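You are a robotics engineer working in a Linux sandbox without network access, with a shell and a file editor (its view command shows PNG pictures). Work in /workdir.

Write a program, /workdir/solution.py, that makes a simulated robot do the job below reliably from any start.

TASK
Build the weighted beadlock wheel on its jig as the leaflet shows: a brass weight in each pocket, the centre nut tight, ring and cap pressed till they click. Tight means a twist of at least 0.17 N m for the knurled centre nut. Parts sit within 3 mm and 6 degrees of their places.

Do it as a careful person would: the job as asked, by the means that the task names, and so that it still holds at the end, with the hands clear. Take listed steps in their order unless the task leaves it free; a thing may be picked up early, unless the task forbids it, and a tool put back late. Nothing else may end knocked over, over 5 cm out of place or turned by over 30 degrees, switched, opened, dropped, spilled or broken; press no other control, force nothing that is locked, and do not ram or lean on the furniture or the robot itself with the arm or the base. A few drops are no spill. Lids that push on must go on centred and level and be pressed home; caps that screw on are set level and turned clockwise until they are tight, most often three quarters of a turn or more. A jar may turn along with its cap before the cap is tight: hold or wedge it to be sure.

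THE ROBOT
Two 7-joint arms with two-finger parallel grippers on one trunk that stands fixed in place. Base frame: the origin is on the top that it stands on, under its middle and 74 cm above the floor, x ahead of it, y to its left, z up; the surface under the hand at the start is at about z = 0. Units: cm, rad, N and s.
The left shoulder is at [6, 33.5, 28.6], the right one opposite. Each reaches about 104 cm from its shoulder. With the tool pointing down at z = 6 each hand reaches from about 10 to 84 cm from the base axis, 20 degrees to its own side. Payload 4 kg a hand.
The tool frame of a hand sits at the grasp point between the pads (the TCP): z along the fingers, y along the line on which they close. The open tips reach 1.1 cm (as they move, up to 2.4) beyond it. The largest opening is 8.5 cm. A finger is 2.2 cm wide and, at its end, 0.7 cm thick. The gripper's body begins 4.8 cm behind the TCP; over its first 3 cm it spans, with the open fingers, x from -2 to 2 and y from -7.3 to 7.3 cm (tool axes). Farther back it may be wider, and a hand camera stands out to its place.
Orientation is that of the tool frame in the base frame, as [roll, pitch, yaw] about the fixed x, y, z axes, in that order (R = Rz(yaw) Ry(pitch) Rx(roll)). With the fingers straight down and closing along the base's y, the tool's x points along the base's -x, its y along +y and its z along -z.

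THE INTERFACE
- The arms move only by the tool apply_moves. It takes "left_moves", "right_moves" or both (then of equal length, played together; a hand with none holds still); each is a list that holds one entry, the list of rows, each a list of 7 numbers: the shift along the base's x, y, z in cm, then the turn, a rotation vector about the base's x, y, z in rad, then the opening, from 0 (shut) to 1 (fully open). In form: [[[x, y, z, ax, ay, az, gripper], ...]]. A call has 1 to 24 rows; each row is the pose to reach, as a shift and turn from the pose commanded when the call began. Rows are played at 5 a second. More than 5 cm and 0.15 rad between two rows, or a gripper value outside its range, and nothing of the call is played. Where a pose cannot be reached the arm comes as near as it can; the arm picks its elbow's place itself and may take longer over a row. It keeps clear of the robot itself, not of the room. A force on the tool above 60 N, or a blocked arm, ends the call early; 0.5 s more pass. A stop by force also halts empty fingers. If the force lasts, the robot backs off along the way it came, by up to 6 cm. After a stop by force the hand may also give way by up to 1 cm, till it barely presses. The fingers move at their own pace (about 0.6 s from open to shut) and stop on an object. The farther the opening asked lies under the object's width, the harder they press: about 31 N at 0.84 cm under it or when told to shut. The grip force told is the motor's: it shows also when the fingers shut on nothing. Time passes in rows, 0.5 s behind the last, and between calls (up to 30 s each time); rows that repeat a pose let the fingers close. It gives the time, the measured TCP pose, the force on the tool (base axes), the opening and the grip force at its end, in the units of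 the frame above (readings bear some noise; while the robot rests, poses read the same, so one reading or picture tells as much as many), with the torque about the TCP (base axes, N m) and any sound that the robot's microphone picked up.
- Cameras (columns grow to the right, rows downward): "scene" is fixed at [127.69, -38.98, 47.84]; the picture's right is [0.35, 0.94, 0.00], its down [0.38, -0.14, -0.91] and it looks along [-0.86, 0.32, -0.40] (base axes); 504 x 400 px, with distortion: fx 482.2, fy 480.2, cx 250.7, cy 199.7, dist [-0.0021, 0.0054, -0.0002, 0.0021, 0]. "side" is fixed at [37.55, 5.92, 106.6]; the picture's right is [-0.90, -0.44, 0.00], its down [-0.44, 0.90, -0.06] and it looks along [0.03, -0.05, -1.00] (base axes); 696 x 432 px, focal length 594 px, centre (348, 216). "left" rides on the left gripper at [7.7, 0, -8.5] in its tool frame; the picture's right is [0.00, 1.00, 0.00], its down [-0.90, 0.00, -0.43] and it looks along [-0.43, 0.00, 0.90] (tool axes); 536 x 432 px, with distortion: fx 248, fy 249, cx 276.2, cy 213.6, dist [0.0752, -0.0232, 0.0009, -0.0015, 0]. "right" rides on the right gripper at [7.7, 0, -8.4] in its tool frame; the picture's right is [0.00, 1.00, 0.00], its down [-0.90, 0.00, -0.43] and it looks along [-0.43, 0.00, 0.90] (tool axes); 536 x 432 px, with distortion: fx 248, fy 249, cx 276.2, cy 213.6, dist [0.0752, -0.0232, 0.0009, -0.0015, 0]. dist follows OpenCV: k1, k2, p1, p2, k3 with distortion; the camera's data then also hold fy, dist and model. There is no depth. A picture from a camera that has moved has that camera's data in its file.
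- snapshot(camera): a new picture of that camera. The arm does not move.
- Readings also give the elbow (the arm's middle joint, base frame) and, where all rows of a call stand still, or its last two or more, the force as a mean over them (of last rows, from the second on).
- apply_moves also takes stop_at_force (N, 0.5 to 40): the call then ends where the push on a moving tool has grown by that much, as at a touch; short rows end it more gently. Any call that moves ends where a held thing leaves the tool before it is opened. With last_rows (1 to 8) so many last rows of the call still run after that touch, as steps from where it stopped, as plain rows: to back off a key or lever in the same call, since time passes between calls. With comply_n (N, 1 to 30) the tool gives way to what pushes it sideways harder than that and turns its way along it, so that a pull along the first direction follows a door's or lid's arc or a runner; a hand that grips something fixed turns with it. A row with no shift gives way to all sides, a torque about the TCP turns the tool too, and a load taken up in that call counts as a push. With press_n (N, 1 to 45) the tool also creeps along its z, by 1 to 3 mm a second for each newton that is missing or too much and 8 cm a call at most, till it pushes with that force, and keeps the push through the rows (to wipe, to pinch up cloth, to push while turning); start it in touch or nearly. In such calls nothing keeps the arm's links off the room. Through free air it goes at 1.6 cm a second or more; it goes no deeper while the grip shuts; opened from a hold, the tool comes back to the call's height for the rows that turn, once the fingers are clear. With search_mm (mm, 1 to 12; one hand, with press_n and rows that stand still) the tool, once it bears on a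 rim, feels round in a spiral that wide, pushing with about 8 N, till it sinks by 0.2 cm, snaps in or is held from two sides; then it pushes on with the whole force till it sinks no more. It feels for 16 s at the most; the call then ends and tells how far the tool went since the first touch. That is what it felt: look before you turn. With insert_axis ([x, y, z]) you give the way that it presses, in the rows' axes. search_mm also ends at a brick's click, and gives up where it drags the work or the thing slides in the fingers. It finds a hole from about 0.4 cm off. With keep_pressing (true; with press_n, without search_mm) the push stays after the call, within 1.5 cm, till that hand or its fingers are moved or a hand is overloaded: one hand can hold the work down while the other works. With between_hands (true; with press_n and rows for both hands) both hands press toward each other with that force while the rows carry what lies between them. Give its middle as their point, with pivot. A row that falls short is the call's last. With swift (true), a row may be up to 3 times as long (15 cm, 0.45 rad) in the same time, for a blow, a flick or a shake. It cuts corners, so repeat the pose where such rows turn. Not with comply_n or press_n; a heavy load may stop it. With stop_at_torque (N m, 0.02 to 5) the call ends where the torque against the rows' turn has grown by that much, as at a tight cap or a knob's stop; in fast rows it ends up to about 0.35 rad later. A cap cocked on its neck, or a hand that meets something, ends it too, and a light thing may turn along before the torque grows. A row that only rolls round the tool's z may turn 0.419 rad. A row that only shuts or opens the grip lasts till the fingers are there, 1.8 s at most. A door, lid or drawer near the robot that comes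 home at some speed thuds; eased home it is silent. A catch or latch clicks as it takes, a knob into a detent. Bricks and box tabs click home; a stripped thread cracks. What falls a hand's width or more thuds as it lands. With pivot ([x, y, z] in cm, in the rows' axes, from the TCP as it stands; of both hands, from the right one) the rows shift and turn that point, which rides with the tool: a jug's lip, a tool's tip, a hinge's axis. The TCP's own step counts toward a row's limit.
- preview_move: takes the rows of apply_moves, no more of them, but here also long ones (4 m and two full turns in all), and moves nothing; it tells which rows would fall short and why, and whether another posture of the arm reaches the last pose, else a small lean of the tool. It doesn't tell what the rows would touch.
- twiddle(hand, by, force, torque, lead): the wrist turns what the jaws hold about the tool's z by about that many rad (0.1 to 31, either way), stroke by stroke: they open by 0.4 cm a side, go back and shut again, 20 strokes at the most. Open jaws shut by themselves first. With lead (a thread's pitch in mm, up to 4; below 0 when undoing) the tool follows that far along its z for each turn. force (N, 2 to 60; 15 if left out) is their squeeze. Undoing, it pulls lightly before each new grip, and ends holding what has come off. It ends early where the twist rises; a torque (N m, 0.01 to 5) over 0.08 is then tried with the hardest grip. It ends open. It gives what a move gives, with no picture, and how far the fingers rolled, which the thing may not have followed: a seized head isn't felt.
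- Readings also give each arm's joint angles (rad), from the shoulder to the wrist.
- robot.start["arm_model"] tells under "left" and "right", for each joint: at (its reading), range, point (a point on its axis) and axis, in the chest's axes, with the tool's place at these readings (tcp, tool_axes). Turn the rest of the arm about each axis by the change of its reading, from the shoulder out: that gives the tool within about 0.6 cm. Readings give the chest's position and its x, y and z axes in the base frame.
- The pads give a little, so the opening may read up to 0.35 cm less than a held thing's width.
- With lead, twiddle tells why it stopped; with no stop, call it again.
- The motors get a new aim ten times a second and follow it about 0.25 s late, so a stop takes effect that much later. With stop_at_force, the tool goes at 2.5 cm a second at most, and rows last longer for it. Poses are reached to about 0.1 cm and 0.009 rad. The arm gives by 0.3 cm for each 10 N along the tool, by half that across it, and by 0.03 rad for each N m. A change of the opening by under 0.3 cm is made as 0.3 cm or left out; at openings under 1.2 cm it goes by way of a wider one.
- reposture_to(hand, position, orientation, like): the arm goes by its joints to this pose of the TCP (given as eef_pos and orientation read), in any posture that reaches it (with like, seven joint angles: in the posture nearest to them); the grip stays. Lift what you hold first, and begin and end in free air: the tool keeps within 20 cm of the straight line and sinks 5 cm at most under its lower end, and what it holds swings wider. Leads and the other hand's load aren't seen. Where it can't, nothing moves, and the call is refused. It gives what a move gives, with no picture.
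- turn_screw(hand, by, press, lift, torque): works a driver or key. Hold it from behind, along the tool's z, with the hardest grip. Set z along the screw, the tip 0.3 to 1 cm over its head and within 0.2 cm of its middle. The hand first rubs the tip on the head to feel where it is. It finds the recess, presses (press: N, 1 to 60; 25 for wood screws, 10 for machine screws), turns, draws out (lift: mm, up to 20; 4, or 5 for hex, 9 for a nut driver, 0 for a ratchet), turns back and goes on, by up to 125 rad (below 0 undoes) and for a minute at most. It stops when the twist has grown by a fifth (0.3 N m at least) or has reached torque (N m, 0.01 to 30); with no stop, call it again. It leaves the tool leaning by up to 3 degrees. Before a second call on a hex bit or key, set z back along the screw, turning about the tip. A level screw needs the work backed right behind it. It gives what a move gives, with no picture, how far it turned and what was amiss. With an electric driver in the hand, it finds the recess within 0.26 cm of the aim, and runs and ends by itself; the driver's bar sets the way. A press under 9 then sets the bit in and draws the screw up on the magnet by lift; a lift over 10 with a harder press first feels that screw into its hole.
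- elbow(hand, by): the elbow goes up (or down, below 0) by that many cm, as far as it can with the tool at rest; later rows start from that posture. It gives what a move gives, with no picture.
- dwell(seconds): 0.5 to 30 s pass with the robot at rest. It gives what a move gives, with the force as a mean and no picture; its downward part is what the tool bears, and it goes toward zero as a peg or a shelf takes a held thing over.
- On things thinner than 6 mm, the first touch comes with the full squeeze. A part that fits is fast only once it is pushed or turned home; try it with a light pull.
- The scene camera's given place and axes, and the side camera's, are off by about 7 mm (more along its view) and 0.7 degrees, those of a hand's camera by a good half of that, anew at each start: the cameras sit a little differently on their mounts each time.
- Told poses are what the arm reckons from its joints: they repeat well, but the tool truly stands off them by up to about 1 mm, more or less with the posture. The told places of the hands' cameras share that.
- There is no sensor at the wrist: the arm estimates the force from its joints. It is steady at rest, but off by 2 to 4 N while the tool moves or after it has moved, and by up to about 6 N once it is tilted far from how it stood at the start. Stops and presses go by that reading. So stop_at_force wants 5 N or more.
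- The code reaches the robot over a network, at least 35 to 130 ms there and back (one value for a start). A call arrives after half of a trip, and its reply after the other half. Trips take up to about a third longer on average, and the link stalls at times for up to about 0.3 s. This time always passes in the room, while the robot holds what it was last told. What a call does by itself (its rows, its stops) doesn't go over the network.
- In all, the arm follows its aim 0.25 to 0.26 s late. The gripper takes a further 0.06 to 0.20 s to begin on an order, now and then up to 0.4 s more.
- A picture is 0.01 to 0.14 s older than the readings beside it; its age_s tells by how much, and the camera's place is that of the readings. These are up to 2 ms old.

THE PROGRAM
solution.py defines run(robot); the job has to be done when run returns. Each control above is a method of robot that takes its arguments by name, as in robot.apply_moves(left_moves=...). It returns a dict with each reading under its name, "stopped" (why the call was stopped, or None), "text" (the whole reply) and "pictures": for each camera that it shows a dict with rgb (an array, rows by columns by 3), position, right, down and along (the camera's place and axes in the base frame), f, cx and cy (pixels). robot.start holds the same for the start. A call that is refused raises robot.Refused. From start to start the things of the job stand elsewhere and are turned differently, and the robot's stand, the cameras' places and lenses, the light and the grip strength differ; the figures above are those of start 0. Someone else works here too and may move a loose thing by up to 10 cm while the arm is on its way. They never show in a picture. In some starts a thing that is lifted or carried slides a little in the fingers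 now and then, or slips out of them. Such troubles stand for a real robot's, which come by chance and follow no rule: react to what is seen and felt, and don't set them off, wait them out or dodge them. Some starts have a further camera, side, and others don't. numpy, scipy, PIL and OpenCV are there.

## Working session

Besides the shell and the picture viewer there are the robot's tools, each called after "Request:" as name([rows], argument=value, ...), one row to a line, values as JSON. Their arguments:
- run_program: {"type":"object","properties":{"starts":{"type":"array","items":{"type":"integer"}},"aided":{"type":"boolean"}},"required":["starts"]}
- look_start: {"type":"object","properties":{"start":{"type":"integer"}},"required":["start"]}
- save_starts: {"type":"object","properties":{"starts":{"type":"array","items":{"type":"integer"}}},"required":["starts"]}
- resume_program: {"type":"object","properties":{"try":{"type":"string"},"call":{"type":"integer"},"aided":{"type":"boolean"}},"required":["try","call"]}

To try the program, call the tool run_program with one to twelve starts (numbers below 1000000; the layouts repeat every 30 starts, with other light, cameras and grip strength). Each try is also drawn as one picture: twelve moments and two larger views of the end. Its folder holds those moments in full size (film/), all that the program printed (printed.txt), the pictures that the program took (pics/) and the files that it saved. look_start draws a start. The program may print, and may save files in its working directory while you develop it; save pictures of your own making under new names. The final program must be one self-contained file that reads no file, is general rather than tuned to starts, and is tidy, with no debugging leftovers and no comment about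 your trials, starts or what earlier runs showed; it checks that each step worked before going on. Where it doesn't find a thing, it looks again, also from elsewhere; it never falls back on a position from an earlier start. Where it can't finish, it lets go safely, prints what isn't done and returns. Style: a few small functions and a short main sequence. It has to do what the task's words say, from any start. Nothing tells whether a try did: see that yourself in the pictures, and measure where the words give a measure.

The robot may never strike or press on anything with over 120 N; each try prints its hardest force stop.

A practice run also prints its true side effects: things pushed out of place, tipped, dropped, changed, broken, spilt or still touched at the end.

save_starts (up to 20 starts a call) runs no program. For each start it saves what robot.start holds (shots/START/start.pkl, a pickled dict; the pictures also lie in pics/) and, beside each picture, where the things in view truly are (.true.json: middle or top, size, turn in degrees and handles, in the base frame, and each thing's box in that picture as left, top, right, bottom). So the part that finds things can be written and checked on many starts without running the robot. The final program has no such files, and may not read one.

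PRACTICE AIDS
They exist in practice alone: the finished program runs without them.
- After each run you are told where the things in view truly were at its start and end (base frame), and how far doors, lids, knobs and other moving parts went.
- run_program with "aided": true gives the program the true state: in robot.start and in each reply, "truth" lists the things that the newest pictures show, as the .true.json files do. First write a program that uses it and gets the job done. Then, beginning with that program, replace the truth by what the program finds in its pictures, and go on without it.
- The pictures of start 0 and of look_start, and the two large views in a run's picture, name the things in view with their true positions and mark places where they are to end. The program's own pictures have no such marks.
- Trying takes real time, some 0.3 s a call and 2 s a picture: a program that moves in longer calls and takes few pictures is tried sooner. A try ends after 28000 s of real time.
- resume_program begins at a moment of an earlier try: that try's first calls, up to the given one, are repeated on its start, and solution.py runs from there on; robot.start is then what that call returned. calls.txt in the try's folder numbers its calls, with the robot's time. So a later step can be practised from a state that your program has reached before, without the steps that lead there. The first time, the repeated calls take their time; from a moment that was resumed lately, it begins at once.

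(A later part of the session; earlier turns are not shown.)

Request:
run_program(starts=[29,218,229,230,210,211,212,213,214,215,216,217], aided=true)

```text
start 29: the program ran to its end; ended at 1927 s after 1026 calls; force stops 0; side effects: none; picture: runs/033_start29/film.png
truly, at the start (base frame, cm): hex hub middle [26.6, -41.5, 3.9], turned -19.0 degrees; brass disc middle [25.0, 4.8, 0.4], turned 167.0 degrees; inner rim middle [41.2, 4.9, 0.9], turned 156.0 degrees; trail tyre middle [45.1, 28.7, 1.9], turned 77.0 degrees; retaining plate middle [15.0, 24.3, 0.6], turned -83.0 degrees; spoked outer rim middle [38.8, -35.9, 0.6], turned -120.0 degrees; brass weight middle [33.2, -0.2, 1.9], turned -17.0 degrees; brass weight middle [30.1, -8.1, 1.1], turned -104.0 degrees; brass weight middle [22.3, 11.4, 1.1], turned -88.0 degrees; brass weight middle [40.6, -2.2, 1.1], turned -71.0 degrees; brass weight middle [30.3, 3.2, 1.9], turned -11.0 degrees; brass weight middle [36.5, 15.5, 1.1], turned -98.0 degrees; beadlock ring middle [41.4, -19.7, 2.5], turned -83.0 degrees; knurled centre nut middle [32.3, -13.7, 0.8], turned -43.0 degrees; hub cap middle [18.2, -11.5, 0.6], turned -128.0 degrees; ring rest middle [40.9, -15.5, 1.1], turned -83.0 degrees
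truly, at the end (base frame, cm): hex hub middle [30.5, 0.0, 6.1], turned 30.0 degrees; brass disc middle [30.5, 0.0, 3.7], turned -176.0 degrees; inner rim middle [30.5, 0.0, 4.9], turned 139.0 degrees; trail tyre middle [30.4, 0.0, 6.3], turned 28.0 degrees; retaining plate middle [30.5, 0.0, 7.1], turned -90.0 degrees; spoked outer rim middle [30.4, 0.0, 8.4], turned -152.0 degrees; brass weight middle [30.1, -1.5, 5.5], turned 0.0 degrees; brass weight middle [31.6, -1.0, 5.5], turned -78.0 degrees; brass weight middle [30.7, 1.5, 5.5], turned 44.0 degrees; brass weight middle [28.9, -0.5, 5.5], turned 166.0 degrees; brass weight middle [29.2, 1.0, 5.5], turned -7.0 degrees; brass weight middle [31.9, 0.5, 5.5], turned -53.0 degrees; beadlock ring middle [30.4, 0.0, 8.9], turned -74.0 degrees; knurled centre nut middle [30.5, 0.0, 9.7], turned -46.0 degrees; hub cap middle [30.5, 0.0, 10.7], turned -101.0 degrees

start 218: the program ran to its end; ended at 1693 s after 942 calls; force stops 0; side effects: none; picture: runs/033_start218/film.png
truly, at the start (base frame, cm): hex hub middle [51.6, -23.8, 3.9], turned -70.0 degrees; brass disc middle [10.1, -20.4, 0.4], turned 51.0 degrees; inner rim middle [35.0, 46.1, 0.9], turned -71.0 degrees; trail tyre middle [41.8, 30.5, 1.9], turned -87.0 degrees; retaining plate middle [17.6, 41.0, 0.6], turned 40.0 degrees; spoked outer rim middle [26.2, 2.7, 0.6], turned -153.0 degrees; brass weight middle [24.7, 44.5, 1.1], turned 66.0 degrees; brass weight middle [39.9, 2.4, 1.1], turned -12.0 degrees; brass weight middle [32.7, 27.6, 1.1], turned -114.0 degrees; brass weight middle [34.9, -1.1, 1.1], turned -173.0 degrees; brass weight middle [23.9, 24.3, 1.1], turned -147.0 degrees; brass weight middle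 [33.0, 20.9, 1.1], turned 91.0 degrees; beadlock ring middle [40.1, -16.4, 2.5], turned -81.0 degrees; knurled centre nut middle [26.4, -12.3, 0.8], turned 160.0 degrees; hub cap middle [47.4, -13.6, 0.6], turned 32.0 degrees; leaflet middle [60.9, 14.6, 13.3], turned -90.0 degrees
truly, at the end (base frame, cm): hex hub middle [30.5, 10.0, 6.1], turned 30.0 degrees; brass disc middle [30.5, 10.0, 3.7], turned 78.0 degrees; inner rim middle [30.5, 10.0, 4.9], turned -138.0 degrees; trail tyre middle [30.5, 10.0, 6.3], turned -127.0 degrees; retaining plate middle [30.5, 10.0, 7.2], turned -29.0 degrees; spoked outer rim middle [30.5, 10.0, 8.4], turned -89.0 degrees; brass weight middle [30.8, 8.5, 5.5], turned -135.0 degrees; brass weight middle [29.0, 10.5, 5.5], turned 107.0 degrees; brass weight middle [31.9, 9.6, 5.5], turned -120.0 degrees; brass weight middle [30.2, 11.5, 5.5], turned -113.0 degrees; brass weight middle [31.6, 11.1, 5.5], turned -168.0 degrees; brass weight middle [29.3, 9.0, 5.5], turned -17.0 degrees; beadlock ring middle [30.5, 10.0, 8.9], turned -54.0 degrees; knurled centre nut middle [30.4, 6.0, 9.0], turned 171.0 degrees; hub cap middle [47.4, -13.6, 0.6], turned 32.0 degrees

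start 229: the program ran to its end; ended at 2590 s after 1299 calls; force stops 0; side effects: none; picture: runs/033_start229/film.png
truly, at the start (base frame, cm): hex hub middle [19.3, -5.2, 3.9], turned -77.0 degrees; brass disc middle [17.7, 4.2, 0.4], turned -33.0 degrees; inner rim middle [15.5, -15.4, 0.9], turned 7.0 degrees; trail tyre middle [39.0, 26.8, 1.9], turned -90.0 degrees; retaining plate middle [9.2, 10.4, 0.6], turned -65.0 degrees; spoked outer rim middle [32.2, -7.4, 0.6], turned -77.0 degrees; brass weight middle [53.4, 27.4, 1.1], turned -155.0 degrees; brass weight middle [19.6, 33.8, 1.1], turned 77.0 degrees; brass weight middle [40.5, -2.8, 1.1], turned -178.0 degrees; brass weight middle [37.9, 6.5, 1.1], turned 122.0 degrees; brass weight middle [41.7, 13.9, 1.1], turned -56.0 degrees; brass weight middle [14.1, 16.5, 1.1], turned 178.0 degrees; beadlock ring middle [44.3, -17.1, 2.5], turned -86.0 degrees; knurled centre nut middle [39.7, -31.5, 0.8], turned 135.0 degrees; hub cap middle [33.4, -15.4, 0.6], turned -28.0 degrees; leaflet middle [61.6, 1.3, 13.3], turned -95.0 degrees
truly, at the end (base frame, cm): hex hub middle [30.5, 0.0, 6.1], turned -152.0 degrees; brass disc middle [30.5, 0.0, 3.6], turned -26.0 degrees; inner rim middle [30.5, 0.0, 4.9], turned 25.0 degrees; trail tyre middle [30.5, 0.0, 6.3], turned -142.0 degrees; retaining plate middle [30.5, 0.0, 7.1], turned -99.0 degrees; spoked outer rim middle [30.5, 0.0, 8.4], turned -89.0 degrees; beadlock ring middle [30.5, 0.0, 8.9], turned -66.0 degrees; knurled centre nut middle [30.5, 0.0, 9.7], turned 171.0 degrees; hub cap middle [31.8, -3.8, 9.3], turned 22.0 degrees

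start 230: the program ran to its end; ended at 1250 s after 763 calls; force stops 0; side effects: none; picture: runs/033_start230/film.png
truly, at the start (base frame, cm): hex hub middle [43.9, -39.9, 3.9], turned 81.0 degrees; brass disc middle [50.5, -29.7, 0.4], turned -176.0 degrees; inner rim middle [17.7, 39.3, 0.9], turned 152.0 degrees; trail tyre middle [37.8, 32.0, 1.9], turned 85.0 degrees; retaining plate middle [24.2, 26.9, 0.6], turned 20.0 degrees; spoked outer rim middle [12.7, -2.6, 0.6], turned 113.0 degrees; brass weight middle [29.7, -12.1, 1.1], turned 33.0 degrees; brass weight middle [28.7, -1.9, 1.9], turned -7.0 degrees; brass weight middle [41.9, 20.0, 1.1], turned 148.0 degrees; brass weight middle [50.7, 23.3, 1.1], turned -15.0 degrees; brass weight middle [45.6, 5.9, 1.1], turned 12.0 degrees; brass weight middle [33.1, -8.8, 1.1], turned 173.0 degrees; beadlock ring middle [41.2, -9.0, 2.5], turned -100.0 degrees; knurled centre nut middle [24.7, -8.6, 0.8], turned -98.0 degrees; hub cap middle [15.7, -17.5, 0.6], turned 86.0 degrees; weight block middle [29.2, 16.0, 0.6], turned -90.0 degrees
truly, at the end (base frame, cm): hex hub middle [30.5, 0.0, 6.1], turned 151.0 degrees; brass disc middle [30.5, 0.0, 3.7], turned -126.0 degrees; inner rim middle [30.5, 0.0, 4.9], turned 61.0 degrees; trail tyre middle [30.6, 0.0, 6.3], turned 22.0 degrees; retaining plate middle [30.5, 0.1, 7.2], turned 1.0 degrees; spoked outer rim middle [30.5, 0.0, 8.4], turned 176.0 degrees; brass weight middle [29.0, 0.0, 5.5], turned 168.0 degrees; brass weight middle [29.8, 1.4, 5.5], turned 64.0 degrees; brass weight middle [29.8, -1.3, 5.5], turned 71.0 degrees; brass weight middle [31.4, -1.3, 5.5], turned 158.0 degrees; brass weight middle [31.3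, 1.4, 5.5], turned 5.0 degrees; brass weight middle [32.1, 0.1, 5.5], turned 127.0 degrees; beadlock ring middle [37.7, -8.2, 1.4], turned -153.0 degrees; knurled centre nut middle [24.7, -8.6, 0.8], turned -98.0 degrees; hub cap middle [15.7, -17.5, 0.6], turned 86.0 degrees

start 210: the program ran to its end; ended at 333 s after 181 calls; force stops 0; side effects: none; picture: runs/033_start210/film.png
truly, at the start (base frame, cm): hex hub middle [52.6, 4.6, 3.9], turned -30.0 degrees; brass disc middle [65.4, -4.1, 0.4], turned -108.0 degrees; inner rim middle [32.1, -28.4, 0.9], turned 116.0 degrees; trail tyre middle [22.0, 17.3, 1.9], turned 94.0 degrees; retaining plate middle [50.5, -19.6, 0.6], turned 31.0 degrees; spoked outer rim middle [56.8, -4.8, 0.6], turned 74.0 degrees; brass weight middle [33.1, -18.5, 1.1], turned 110.0 degrees; brass weight middle [22.1, 0.6, 1.1], turned 46.0 degrees; brass weight middle [40.6, 5.1, 1.1], turned 126.0 degrees; brass weight middle [37.1, -12.2, 1.1], turned 152.0 degrees; brass weight middle [9.4, -0.5, 1.1], turned -153.0 degrees; brass weight middle [48.1, -3.6, 1.9], turned -44.0 degrees; beadlock ring middle [68.4, 7.5, 2.5], turned -6.0 degrees; knurled centre nut middle [64.4, -10.4, 0.8], turned -125.0 degrees; hub cap middle [84.7, 5.8, 0.6], turned -149.0 degrees; leaflet middle [55.8, 25.5, 13.3], turned -6.0 degrees
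truly, at the end (base frame, cm): hex hub middle [52.6, 4.6, 3.9], turned -30.0 degrees; brass disc middle [65.4, -4.1, 0.4], turned -108.0 degrees; inner rim middle [32.1, -28.4, 0.9], turned 116.0 degrees; trail tyre middle [22.0, 17.3, 1.9], turned 94.0 degrees; retaining plate middle [50.5, -19.6, 0.6], turned 31.0 degrees; spoked outer rim middle [56.8, -4.8, 0.6], turned 74.0 degrees; brass weight middle [33.1, -18.5, 1.1], turned 110.0 degrees; brass weight middle [22.1, 0.6, 1.1], turned 46.0 degrees; brass weight middle [40.6, 5.1, 1.1], turned 126.0 degrees; brass weight middle [37.1, -12.2, 1.1], turned 152.0 degrees; brass weight middle [9.4, -0.5, 1.1], turned -153.0 degrees; brass weight middle [47.8, -5.4, 1.3], turned -21.0 degrees; beadlock ring middle [68.4, 7.5, 2.5], turned -6.0 degrees; knurled centre nut middle [64.4, -10.4, 0.8], turned -125.0 degrees; hub cap middle [84.7, 5.8, 0.6], turned -149.0 degrees; leaflet middle [55.8, 25.5, 13.3], turned -6.0 degrees

start 211: the program ran to its end; ended at 1624 s after 815 calls; force stops 0; side effects: none; picture: runs/033_start211/film.png
truly, at the start (base frame, cm): hex hub middle [27.5, -23.0, 3.9], turned 37.0 degrees; brass disc middle [21.8, -9.6, 0.4], turned 115.0 degrees; inner rim middle [38.3, -21.7, 0.9], turned 73.0 degrees; trail tyre middle [46.9, 19.4, 1.9], turned 101.0 degrees; retaining plate middle [31.2, 21.7, 0.6], turned 92.0 degrees; spoked outer rim middle [26.7, -54.8, 0.6], turned 178.0 degrees; brass weight middle [26.1, 17.3, 1.1], turned 63.0 degrees; brass weight middle [11.2, 2.7, 1.1], turned -51.0 degrees; brass weight middle [35.6, -6.9, 1.1], turned -157.0 degrees; brass weight middle [41.1, -4.0, 1.1], turned -11.0 degrees; brass weight middle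 [43.9, -7.5, 1.1], turned -147.0 degrees; brass weight middle [43.8, -29.3, 1.1], turned 31.0 degrees; beadlock ring middle [35.1, -40.5, 2.5], turned -78.0 degrees; knurled centre nut middle [22.5, -24.1, 0.8], turned -131.0 degrees; hub cap middle [19.4, -42.4, 0.6], turned -81.0 degrees; weight block middle [29.2, 1.0, 0.6], turned -90.0 degrees
truly, at the end (base frame, cm): hex hub middle [30.5, -15.0, 6.1], turned 28.0 degrees; brass disc middle [30.5, -15.0, 3.6], turned 120.0 degrees; inner rim middle [30.5, -14.9, 4.9], turned 80.0 degrees; trail tyre middle [30.5, -14.9, 6.3], turned 51.0 degrees; retaining plate middle [30.5, -15.0, 7.1], turned 54.0 degrees; spoked outer rim middle [30.5, -14.9, 8.4], turned -132.0 degrees; brass weight middle [31.7, -15.9, 5.5], turned 64.0 degrees; brass weight middle [30.3, -16.4, 5.5], turned -145.0 degrees; brass weight middle [30.8, -13.4, 5.5], turned 160.0 degrees; brass weight middle [32.0, -14.4, 5.5], turned 56.0 degrees; brass weight middle [29.3, -13.9, 5.5], turned -141.0 degrees; brass weight middle [29.1, -15.4, 5.5], turned 10.0 degrees; beadlock ring middle [30.5, -14.9, 8.9], turned 22.0 degrees; knurled centre nut middle [30.5, -15.0, 9.7], turned -130.0 degrees; hub cap middle [30.5, -15.0, 10.7], turned -91.0 degrees; ring rest middle [34.2, -36.4, 1.1], turned -78.0 degrees

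start 212: the program ran to its end; ended at 1292 s after 702 calls; force stops 0; side effects: none; picture: runs/033_start212/film.png
truly, at the start (base frame, cm): hex hub middle [43.3, 19.2, 3.9], turned -107.0 degrees; brass disc middle [15.3, -3.5, 0.4], turned -25.0 degrees; inner rim middle [14.2, 23.9, 0.9], turned 101.0 degrees; trail tyre middle [43.9, 34.3, 1.9], turned -71.0 degrees; retaining plate middle [35.8, 8.3, 0.6], turned 79.0 degrees; spoked outer rim middle [15.6, -20.7, 0.6], turned 0.0 degrees; brass weight middle [41.3, 7.7, 1.1], turned -10.0 degrees; brass weight middle [16.2, 4.5, 1.1], turned -65.0 degrees; brass weight middle [16.8, 10.0, 1.1], turned -96.0 degrees; brass weight middle [27.6, -9.7, 1.1], turned 81.0 degrees; brass weight middle [35.4, 15.8, 1.1], turned 33.0 degrees; brass weight middle [28.0, 40.6, 1.1], turned 48.0 degrees; beadlock ring middle [37.1, -15.4, 2.5], turned -86.0 degrees; knurled centre nut middle [30.0, 1.1, 0.8], turned 12.0 degrees; hub cap middle [25.6, -32.1, 0.6], turned -66.0 degrees; leaflet middle [57.4, 2.2, 13.3], turned -94.0 degrees
truly, at the end (base frame, cm): hex hub middle [25.5, 5.0, 6.1], turned -86.0 degrees; brass disc middle [25.5, 5.0, 3.7], turned -12.0 degrees; inner rim middle [25.5, 5.0, 4.9], turned 45.0 degrees; trail tyre middle [43.9, 34.3, 1.9], turned -71.0 degrees; retaining plate middle [35.8, 8.3, 0.6], turned 79.0 degrees; spoked outer rim middle [15.6, -20.7, 0.6], turned 0.0 degrees; brass weight middle [47.0, 6.9, 1.1], turned 152.0 degrees; brass weight middle [9.4, 1.8, 0.6], turned -69.0 degrees; brass weight middle [25.0, 6.6, 5.5], turned -66.0 degrees; brass weight middle [27.0, 4.6, 5.5], turned 131.0 degrees; brass weight middle [26.6, 6.1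, 5.5], turned 100.0 degrees; brass weight middle [26.1, 5.7, 7.7], turned -143.0 degrees; beadlock ring middle [37.1, -15.4, 2.5], turned -86.0 degrees; knurled centre nut middle [30.0, 1.1, 0.8], turned 12.0 degrees; hub cap middle [25.6, -32.1, 0.6], turned -66.0 degrees

start 213: the program ran to its end; ended at 363 s after 180 calls; force stops 0; side effects: none; picture: runs/033_start213/film.png
truly, at the start (base frame, cm): hex hub middle [26.8, -32.2, 3.9], turned 161.0 degrees; brass disc middle [20.4, -14.8, 0.4], turned -96.0 degrees; inner rim middle [31.8, 9.4, 0.9], turned -26.0 degrees; trail tyre middle [28.2, 33.1, 1.9], turned 55.0 degrees; retaining plate middle [4.3, 23.7, 0.6], turned -138.0 degrees; spoked outer rim middle [31.1, -26.0, 0.6], turned 85.0 degrees; brass weight middle [22.6, 1.1, 1.9], turned -61.0 degrees; brass weight middle [8.6, 14.0, 1.1], turned -159.0 degrees; brass weight middle [10.5, -8.7, 1.1], turned -105.0 degrees; brass weight middle [13.7, -4.6, 1.1], turned -52.0 degrees; brass weight middle [6.9, 5.5, 1.1], turned -146.0 degrees; brass weight middle [13.6, 7.9, 1.1], turned -82.0 degrees; beadlock ring middle [33.3, -16.0, 2.5], turned -91.0 degrees; knurled centre nut middle [17.3, -21.4, 0.8], turned -81.0 degrees; hub cap middle [26.3, -8.4, 0.6], turned -152.0 degrees; leaflet middle [50.2, -3.2, 13.3], turned -96.0 degrees
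truly, at the end (base frame, cm): hex hub middle [11.7, 8.5, 0.8], turned -131.0 degrees; brass disc middle [20.4, -14.8, 0.4], turned -96.0 degrees; inner rim middle [31.8, 9.4, 0.9], turned -26.0 degrees; trail tyre middle [28.2, 33.1, 1.9], turned 55.0 degrees; retaining plate middle [4.3, 23.7, 0.6], turned -138.0 degrees; spoked outer rim middle [31.1, -26.0, 0.6], turned 85.0 degrees; brass weight middle [16.0, -9.9, 1.1], turned -22.0 degrees; brass weight middle [8.6, 14.0, 1.1], turned -159.0 degrees; brass weight middle [10.5, -8.7, 1.1], turned -105.0 degrees; brass weight middle [13.7, -4.6, 1.1], turned -52.0 degrees; brass weight middle [6.9, 5.5, 1.1], turned -146.0 degrees; brass weight middle [13.5, 8.4, 1.1], turned -84.0 degrees; beadlock ring middle [33.3, -16.0, 2.5], turned -91.0 degrees; knurled centre nut middle [17.3, -21.4, 0.8], turned -81.0 degrees; hub cap middle [26.3, -8.4, 0.6], turned -152.0 degrees

start 214: the program ran to its end; ended at 1363 s after 736 calls; force stops 0; side effects: none; picture: runs/033_start214/film.png
truly, at the start (base frame, cm): hex hub middle [31.4, -3.2, 4.7], turned 86.0 degrees; brass disc middle [28.4, -25.6, 0.4], turned 73.0 degrees; inner rim middle [20.6, -8.4, 0.9], turned -152.0 degrees; trail tyre middle [39.0, 37.2, 1.9], turned 101.0 degrees; retaining plate middle [15.9, 18.7, 0.6], turned 97.0 degrees; spoked outer rim middle [20.3, 1.7, 0.6], turned 163.0 degrees; brass weight middle [40.3, -8.3, 1.1], turned -99.0 degrees; brass weight middle [34.7, 8.0, 1.1], turned 78.0 degrees; brass weight middle [17.7, 34.0, 1.1], turned 86.0 degrees; brass weight middle [7.0, 13.0, 1.1], turned -68.0 degrees; brass weight middle [46.2, 18.6, 1.1], turned -99.0 degrees; brass weight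 middle [45.7, 3.0, 1.1], turned -29.0 degrees; beadlock ring middle [40.3, -24.3, 2.5], turned -95.0 degrees; knurled centre nut middle [21.5, -25.5, 0.8], turned -16.0 degrees; hub cap middle [38.9, 3.0, 0.6], turned 54.0 degrees; ring rest middle [40.7, -20.1, 1.1], turned -95.0 degrees
truly, at the end (base frame, cm): hex hub middle [30.5, 0.0, 6.1], turned 28.0 degrees; brass disc middle [30.6, 0.0, 3.7], turned 89.0 degrees; inner rim middle [30.5, 0.0, 4.9], turned -138.0 degrees; trail tyre middle [39.0, 37.2, 1.9], turned 101.0 degrees; retaining plate middle [29.8, 8.1, 0.6], turned -101.0 degrees; spoked outer rim middle [20.3, 1.7, 0.6], turned 163.0 degrees; brass weight middle [29.0, 0.5, 5.5], turned -95.0 degrees; brass weight middle [31.6, 1.0, 5.5], turned 165.0 degrees; brass weight middle [29.3, -1.0, 5.5], turned -61.0 degrees; brass weight middle [30.8, -1.5, 5.5], turned 88.0 degrees; brass weight middle [32.0, -0.4, 5.5], turned -76.0 degrees; brass weight middle [30.2, 1.6, 5.5], turned -67.0 degrees; beadlock ring middle [40.3, -24.3, 2.5], turned -95.0 degrees; knurled centre nut middle [21.5, -25.5, 0.8], turned -16.0 degrees; hub cap middle [38.9, 3.0, 0.6], turned 54.0 degrees

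start 215: the program ran to its end; ended at 1136 s after 592 calls; force stops 0; side effects: none; picture: runs/033_start215/film.png
truly, at the start (base frame, cm): hex hub middle [44.0, -2.9, 3.9], turned 5.0 degrees; brass disc middle [38.3, -8.6, 0.4], turned 85.0 degrees; inner rim middle [17.2, 14.6, 0.9], turned -58.0 degrees; trail tyre middle [41.4, 26.2, 1.9], turned -86.0 degrees; retaining plate middle [45.8, 4.0, 0.6], turned -123.0 degrees; spoked outer rim middle [18.7, -7.4, 0.6], turned 109.0 degrees; brass weight middle [33.9, 2.6, 1.1], turned 26.0 degrees; brass weight middle [16.3, 21.0, 1.1], turned 128.0 degrees; brass weight middle [46.6, 10.2, 1.1], turned 27.0 degrees; brass weight middle [30.0, -7.2, 1.9], turned -10.0 degrees; brass weight middle [29.0, -14.1, 1.1], turned -64.0 degrees; brass weight middle [49.7, 15.6, 1.1], turned -10.0 degrees; beadlock ring middle [38.1, -30.4, 2.5], turned -86.0 degrees; knurled centre nut middle [44.7, -8.8, 0.8], turned 133.0 degrees; hub cap middle [19.1, -14.8, 0.6], turned -83.0 degrees; weight block middle [29.2, 11.0, 0.6], turned -90.0 degrees
truly, at the end (base frame, cm): hex hub middle [30.5, -5.0, 6.1], turned 25.0 degrees; brass disc middle [30.5, -5.0, 3.6], turned 119.0 degrees; inner rim middle [30.5, -5.0, 4.9], turned -92.0 degrees; trail tyre middle [30.5, -4.9, 6.3], turned -140.0 degrees; retaining plate middle [30.5, -5.0, 7.1], turned -149.0 degrees; spoked outer rim middle [30.5, -5.0, 8.4], turned 82.0 degrees; brass weight middle [30.6, -3.5, 5.5], turned 53.0 degrees; brass weight middle [31.8, -4.2, 5.5], turned 83.0 degrees; brass weight middle [29.2, -4.2, 5.5], turned 137.0 degrees; brass weight middle [30.5, -6.6, 5.5], turned -37.0 degrees; brass weight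 middle [31.8, -5.8, 5.5], turned -139.0 degrees; brass weight middle [29.2, -5.7, 5.5], turned -31.0 degrees; beadlock ring middle [30.5, -5.0, 8.9], turned -130.0 degrees; knurled centre nut middle [30.5, -5.0, 9.7], turned 124.0 degrees; hub cap middle [30.5, -5.0, 10.7], turned -65.0 degrees

start 216: the program ran to its end; ended at 1206 s after 695 calls; force stops 0; side effects: none; picture: runs/033_start216/film.png
truly, at the start (base frame, cm): hex hub middle [32.9, -3.4, 3.9], turned -108.0 degrees; brass disc middle [22.1, -47.2, 0.4], turned 30.0 degrees; inner rim middle [14.2, -8.9, 0.9], turned 141.0 degrees; trail tyre middle [37.0, 24.6, 1.9], turned -135.0 degrees; retaining plate middle [36.2, -10.5, 0.6], turned -60.0 degrees; spoked outer rim middle [4.2, -13.8, 0.6], turned 31.0 degrees; brass weight middle [26.4, -7.4, 1.9], turned 170.0 degrees; brass weight middle [15.7, 0.3, 1.1], turned -22.0 degrees; brass weight middle [33.4, 9.1, 1.1], turned 3.0 degrees; brass weight middle [26.4, -13.2, 1.9], turned 111.0 degrees; brass weight middle [16.1, -15.8, 1.1], turned -134.0 degrees; brass weight middle [10.6, 6.0, 1.1], turned 115.0 degrees; beadlock ring middle [27.7, -31.1, 2.5], turned -105.0 degrees; knurled centre nut middle [36.3, -49.8, 0.8], turned -24.0 degrees; hub cap middle [37.5, -27.8, 0.6], turned -16.0 degrees; leaflet middle [56.4, -18.0, 13.3], turned -83.0 degrees
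truly, at the end (base frame, cm): hex hub middle [25.5, -10.0, 6.1], turned -90.0 degrees; brass disc middle [25.5, -10.1, 3.7], turned 119.0 degrees; inner rim middle [25.5, -10.1, 4.9], turned 155.0 degrees; trail tyre middle [25.6, -10.0, 6.3], turned 174.0 degrees; retaining plate middle [25.5, -10.0, 7.2], turned -51.0 degrees; spoked outer rim middle [25.5, -10.1, 8.4], turned 59.0 degrees; brass weight middle [26.8, -9.2, 5.5], turned -106.0 degrees; brass weight middle [25.4, -8.6, 5.5], turned -49.0 degrees; brass weight middle [27.0, -10.7, 5.5], turned 22.0 degrees; brass weight middle [24.1, -9.4, 5.5], turned 97.0 degrees; brass weight middle [25.7, -11.6, 5.5], turned -35.0 degrees; beadlock ring middle [25.6, -10.1, 8.9], turned -85.0 degrees; knurled centre nut middle [36.3, -49.8, 0.8], turned -24.0 degrees; hub cap middle [37.5, -27.8, 0.6], turned -16.0 degrees

start 217: the program ran to its end; ended at 2308 s after 1298 calls; force stops 0; side effects: none; picture: runs/033_start217/film.png
truly, at the start (base frame, cm): hex hub middle [11.8, 3.2, 3.9], turned -8.0 degrees; brass disc middle [21.3, -42.0, 0.4], turned 51.0 degrees; inner rim middle [32.4, -1.7, 0.9], turned 135.0 degrees; trail tyre middle [31.1, 21.2, 1.9], turned -88.0 degrees; retaining plate middle [32.8, 11.2, 0.6], turned 11.0 degrees; spoked outer rim middle [8.5, -20.1, 0.6], turned 11.0 degrees; brass weight middle [24.5, 31.9, 1.1], turned 172.0 degrees; brass weight middle [20.6, 35.1, 1.1], turned -166.0 degrees; brass weight middle [7.1, 8.9, 1.1], turned -73.0 degrees; brass weight middle [35.0, -19.0, 1.1], turned 47.0 degrees; brass weight middle [11.7, -2.7, 1.1], turned -126.0 degrees; brass weight middle [7.2, 1.5, 1.1], turned 134.0 degrees; beadlock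 ring middle [29.4, -24.3, 2.5], turned -92.0 degrees; knurled centre nut middle [18.0, -30.9, 0.8], turned 124.0 degrees; hub cap middle [34.9, -36.7, 0.6], turned 154.0 degrees; leaflet middle [51.1, -0.8, 13.3], turned -94.0 degrees
truly, at the end (base frame, cm): hex hub middle [20.5, -5.0, 6.1], turned 32.0 degrees; brass disc middle [20.6, -5.0, 3.7], turned 55.0 degrees; inner rim middle [20.6, -5.0, 4.9], turned 150.0 degrees; trail tyre middle [20.6, -5.0, 6.3], turned -101.0 degrees; retaining plate middle [20.6, -5.0, 7.2], turned -11.0 degrees; spoked outer rim middle [20.6, -5.0, 8.4], turned -13.0 degrees; brass weight middle [19.2, -4.2, 5.5], turned -136.0 degrees; brass weight middle [19.3, -5.8, 5.5], turned 110.0 degrees; brass weight middle [20.6, -6.5, 5.5], turned 122.0 degrees; brass weight middle [21.9, -4.2, 5.5], turned 42.0 degrees; brass weight middle [20.6, -3.5, 5.5], turned -54.0 degrees; beadlock ring middle [24.5, -24.2, 1.4], turned -123.0 degrees; knurled centre nut middle [18.0, -30.9, 0.8], turned 124.0 degrees; hub cap middle [34.9, -36.7, 0.6], turned 154.0 degrees
```

```bash
cd /workdir; wc -l src/*.py; cat lg.sh; cat ex_fault.py; for s in 216 210 213 214; do echo == $s; grep -E "INJECT|true odd|Trying|Stopped" runs/033_start$s/log.txt | cut -c1-220; done
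```

```text
  322 src/a_base.py
   88 src/b_view.py
   56 src/c_survey.py
  195 src/d_fit.py
  110 src/e_plan.py
  201 src/f_bench.py
  255 src/g_handle.py
  257 src/h_build.py
 1484 total
#!/bin/bash
# lg.sh RUN_start from to
grep -v POSTURE runs/$1/log.txt | cut -c1-${4:-210} | awk -v a=${2:-0} -v b=${3:-99999} '{t=$1; gsub(/[^0-9]/,"",t); if (t+0>=a && t+0<=b) print}'

FAULT=dict(rng=None,armed=None,p=0.3)
_play=Arm.play
def play(self,poses,**o):
    F=FAULT
    if F['rng'] is None: F['rng']=np.random.default_rng(int(abs(self.robot.start['pictures']['scene']['position'][0])*1e4)+SEED)
    if self.load and F['armed'] is not None and not o and len(poses)>1:
        if F['armed']>=min(len(poses),20): F['armed']-=len(poses); F['armed']=max(F['armed'],0)
        else:
            k=F['armed']; F['armed']=None; lost=self.load; w=min(self.opening+1.2,8.5)
            rows=[[*(p-self.position),*Rotation.from_matrix(a@self.axes.T).as_rotvec(),(w if i>=k else 0)/8.5] for i,(p,a) in enumerate(poses[:k+3])]
            self.reading=self.robot.apply_moves(**{self.hand+'_moves':[np.array(rows).tolist()]})
            self.load=None; self.open_to(w); print('INJECT',lost.name,self.position,'d',round(apart(self.position,self.jig)))
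            raise Dropped(f'the {lost.name} was let go')
    return _play(self,poses,**o)
Arm.play=play
_take=Arm.take_in
def take(self,t):
    _take(self,t); F=FAULT; p=F['p']*(0.5 if t.name=='weight' else 1)*(1 if t.upright else 0.3)
    F['armed']=int(F['rng'].integers(2,14)) if F['rng'].random()<p else None
Arm.take_in=take
_lg=Arm.let_go
def lg(self,*a): FAULT['armed']=None; _lg(self,*a)
Arm.let_go=lg
_stock=Bench.take_stock
def stock(b,v):
    _stock(b,v); print('   true odd:',[(NM[t['name']],t['centre'],t['tilt']) for t in {(x['name'],tuple(x['centre'])):x for e in LOG[-len(v):] for x in e['truth'] or []}.values() if t['tilt']>4 and t['name']!='leaflet'])
Bench.take_stock=stock
== 216
[90s c41 v16]    true odd: []
[153s c78 v32]    true odd: []
[307s c176 v53] INJECT disc [ 36.11 -39.96   8.72] d 32
[307s c176 v53] Trying again, as the disc was let go.
[384s c214 v69]    true odd: []
[838s c515 v130] Trying again, as the outer rim slipped out of the fingers.
[928s c558 v148]    true odd: []
[1002s c599 v157] INJECT ring [ 27.26 -22.7   12.02] d 13
[1002s c599 v157] Trying again, as the ring was let go.
[1096s c643 v175]    true odd: [('ring', [21.4, -23.3, 0.3], 180)]
[1197s c692 v180] Stopped, as the ring did not click. Not done: ring, nut, cap.
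== 210
[95s c43 v16]    true odd: []
[142s c77 v32]    true odd: []
[164s c92 v36] INJECT weight [48.14 -3.54 11.5 ] d 3
[164s c92 v36] Trying again, as the weight was let go.
[245s c131 v52]    true odd: [('weight', [47.3, -5.2, 1.4], 90)]
[262s c140 v55] Trying again, as the fingers met something beside the weight.
[276s c149 v58] Trying again, as the fingers met something beside the weight.
[286s c155 v61] Trying again, as the weight has moved.
[302s c164 v64] Trying again, as the fingers met something beside the weight.
[316s c173 v67] Trying again, as the fingers met something beside the weight.
[327s c179 v70] Stopped, as the weight has moved. Not done: hub, disc, inner rim, weight, plate, tyre, outer rim, ring, nut, cap.
== 213
[88s c41 v16]    true odd: []
[153s c78 v32]    true odd: []
[223s c115 v41] Trying again, as the hub slipped out of the fingers.
[298s c152 v57]    true odd: [('hub', [11.7, 8.5, 0.8], 97)]
[315s c157 v59] Trying again, as the hub cannot be gripped where it is.
[323s c161 v61] Trying again, as the hub cannot be gripped where it is.
[330s c165 v63] Trying again, as the hub cannot be gripped where it is.
[338s c169 v65] Trying again, as the hub cannot be gripped where it is.
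[345s c173 v67] Trying again, as the hub cannot be gripped where it is.
[352s c177 v69] Stopped, as the hub cannot be gripped where it is. Not done: hub, disc, inner rim, weight, plate, tyre, outer rim, ring, nut, cap.
== 214
[90s c41 v16]    true odd: []
[156s c78 v32]    true odd: []
[339s c183 v54] INJECT weight [22.47 27.85  8.84] d 29
[339s c183 v54] Trying again, as the weight was let go.
[420s c221 v70]    true odd: [('weight', [20.0, 31.6, 0.6], 90)]
[446s c237 v74] INJECT weight [35.69 -3.37 11.94] d 6
[446s c237 v74] Trying again, as the weight was let go.
[524s c277 v91]    true odd: [('weight', [42.7, -10.2, 0.6], 90), ('weight', [20.0, 31.6, 0.6], 90)]
[703s c387 v117] INJECT weight [ 6.93 13.01 10.28] d 27
[703s c387 v117] Trying again, as the weight was let go.
[783s c424 v133]    true odd: [('weight', [42.7, -10.2, 0.6], 90), ('weight', [37.9, -6.1, 1.1], 180), ('weight', [-2.9, 13.6, 0.6], 90)]
[811s c440 v137] INJECT weight [37.98 -6.08 10.37] d 10
[811s c440 v137] Trying again, as the weight was let go.
[887s c477 v153]    true odd: [('weight', [42.7, -10.2, 0.6], 90), ('weight', [36.5, -6.9, 0.6], 90), ('weight', [-2.9, 13.6, 0.6], 90)]
[1193s c636 v187] INJECT plate [28.42  4.52 13.55] d 5
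[1193s c636 v187] Trying again, as the plate was let go.
[1268s c673 v203]    true odd: [('plate', [24.2, 8.6, 1.1], 16), ('weight', [29.3, -1.0, 5.5], 180), ('weight', [30.8, -1.5, 5.5], 180)]
[1287s c682 v206] Trying again, as the fingers met something beside the plate.
[1302s c691 v209] Trying again, as the fingers met something beside the plate.
[1314s c700 v212] Trying again, as the fingers met something beside the plate.
[1326s c709 v215] Trying again, as the fingers met something beside the plate.
[1338s c718 v218] Trying again, as the fingers met something beside the plate.
[1357s c734 v222] INJECT plate [30.57 -0.   14.76] d 0
[1357s c734 v222] Stopped, as the plate was let go. Not done: plate, tyre, outer rim, ring, nut, cap.
```

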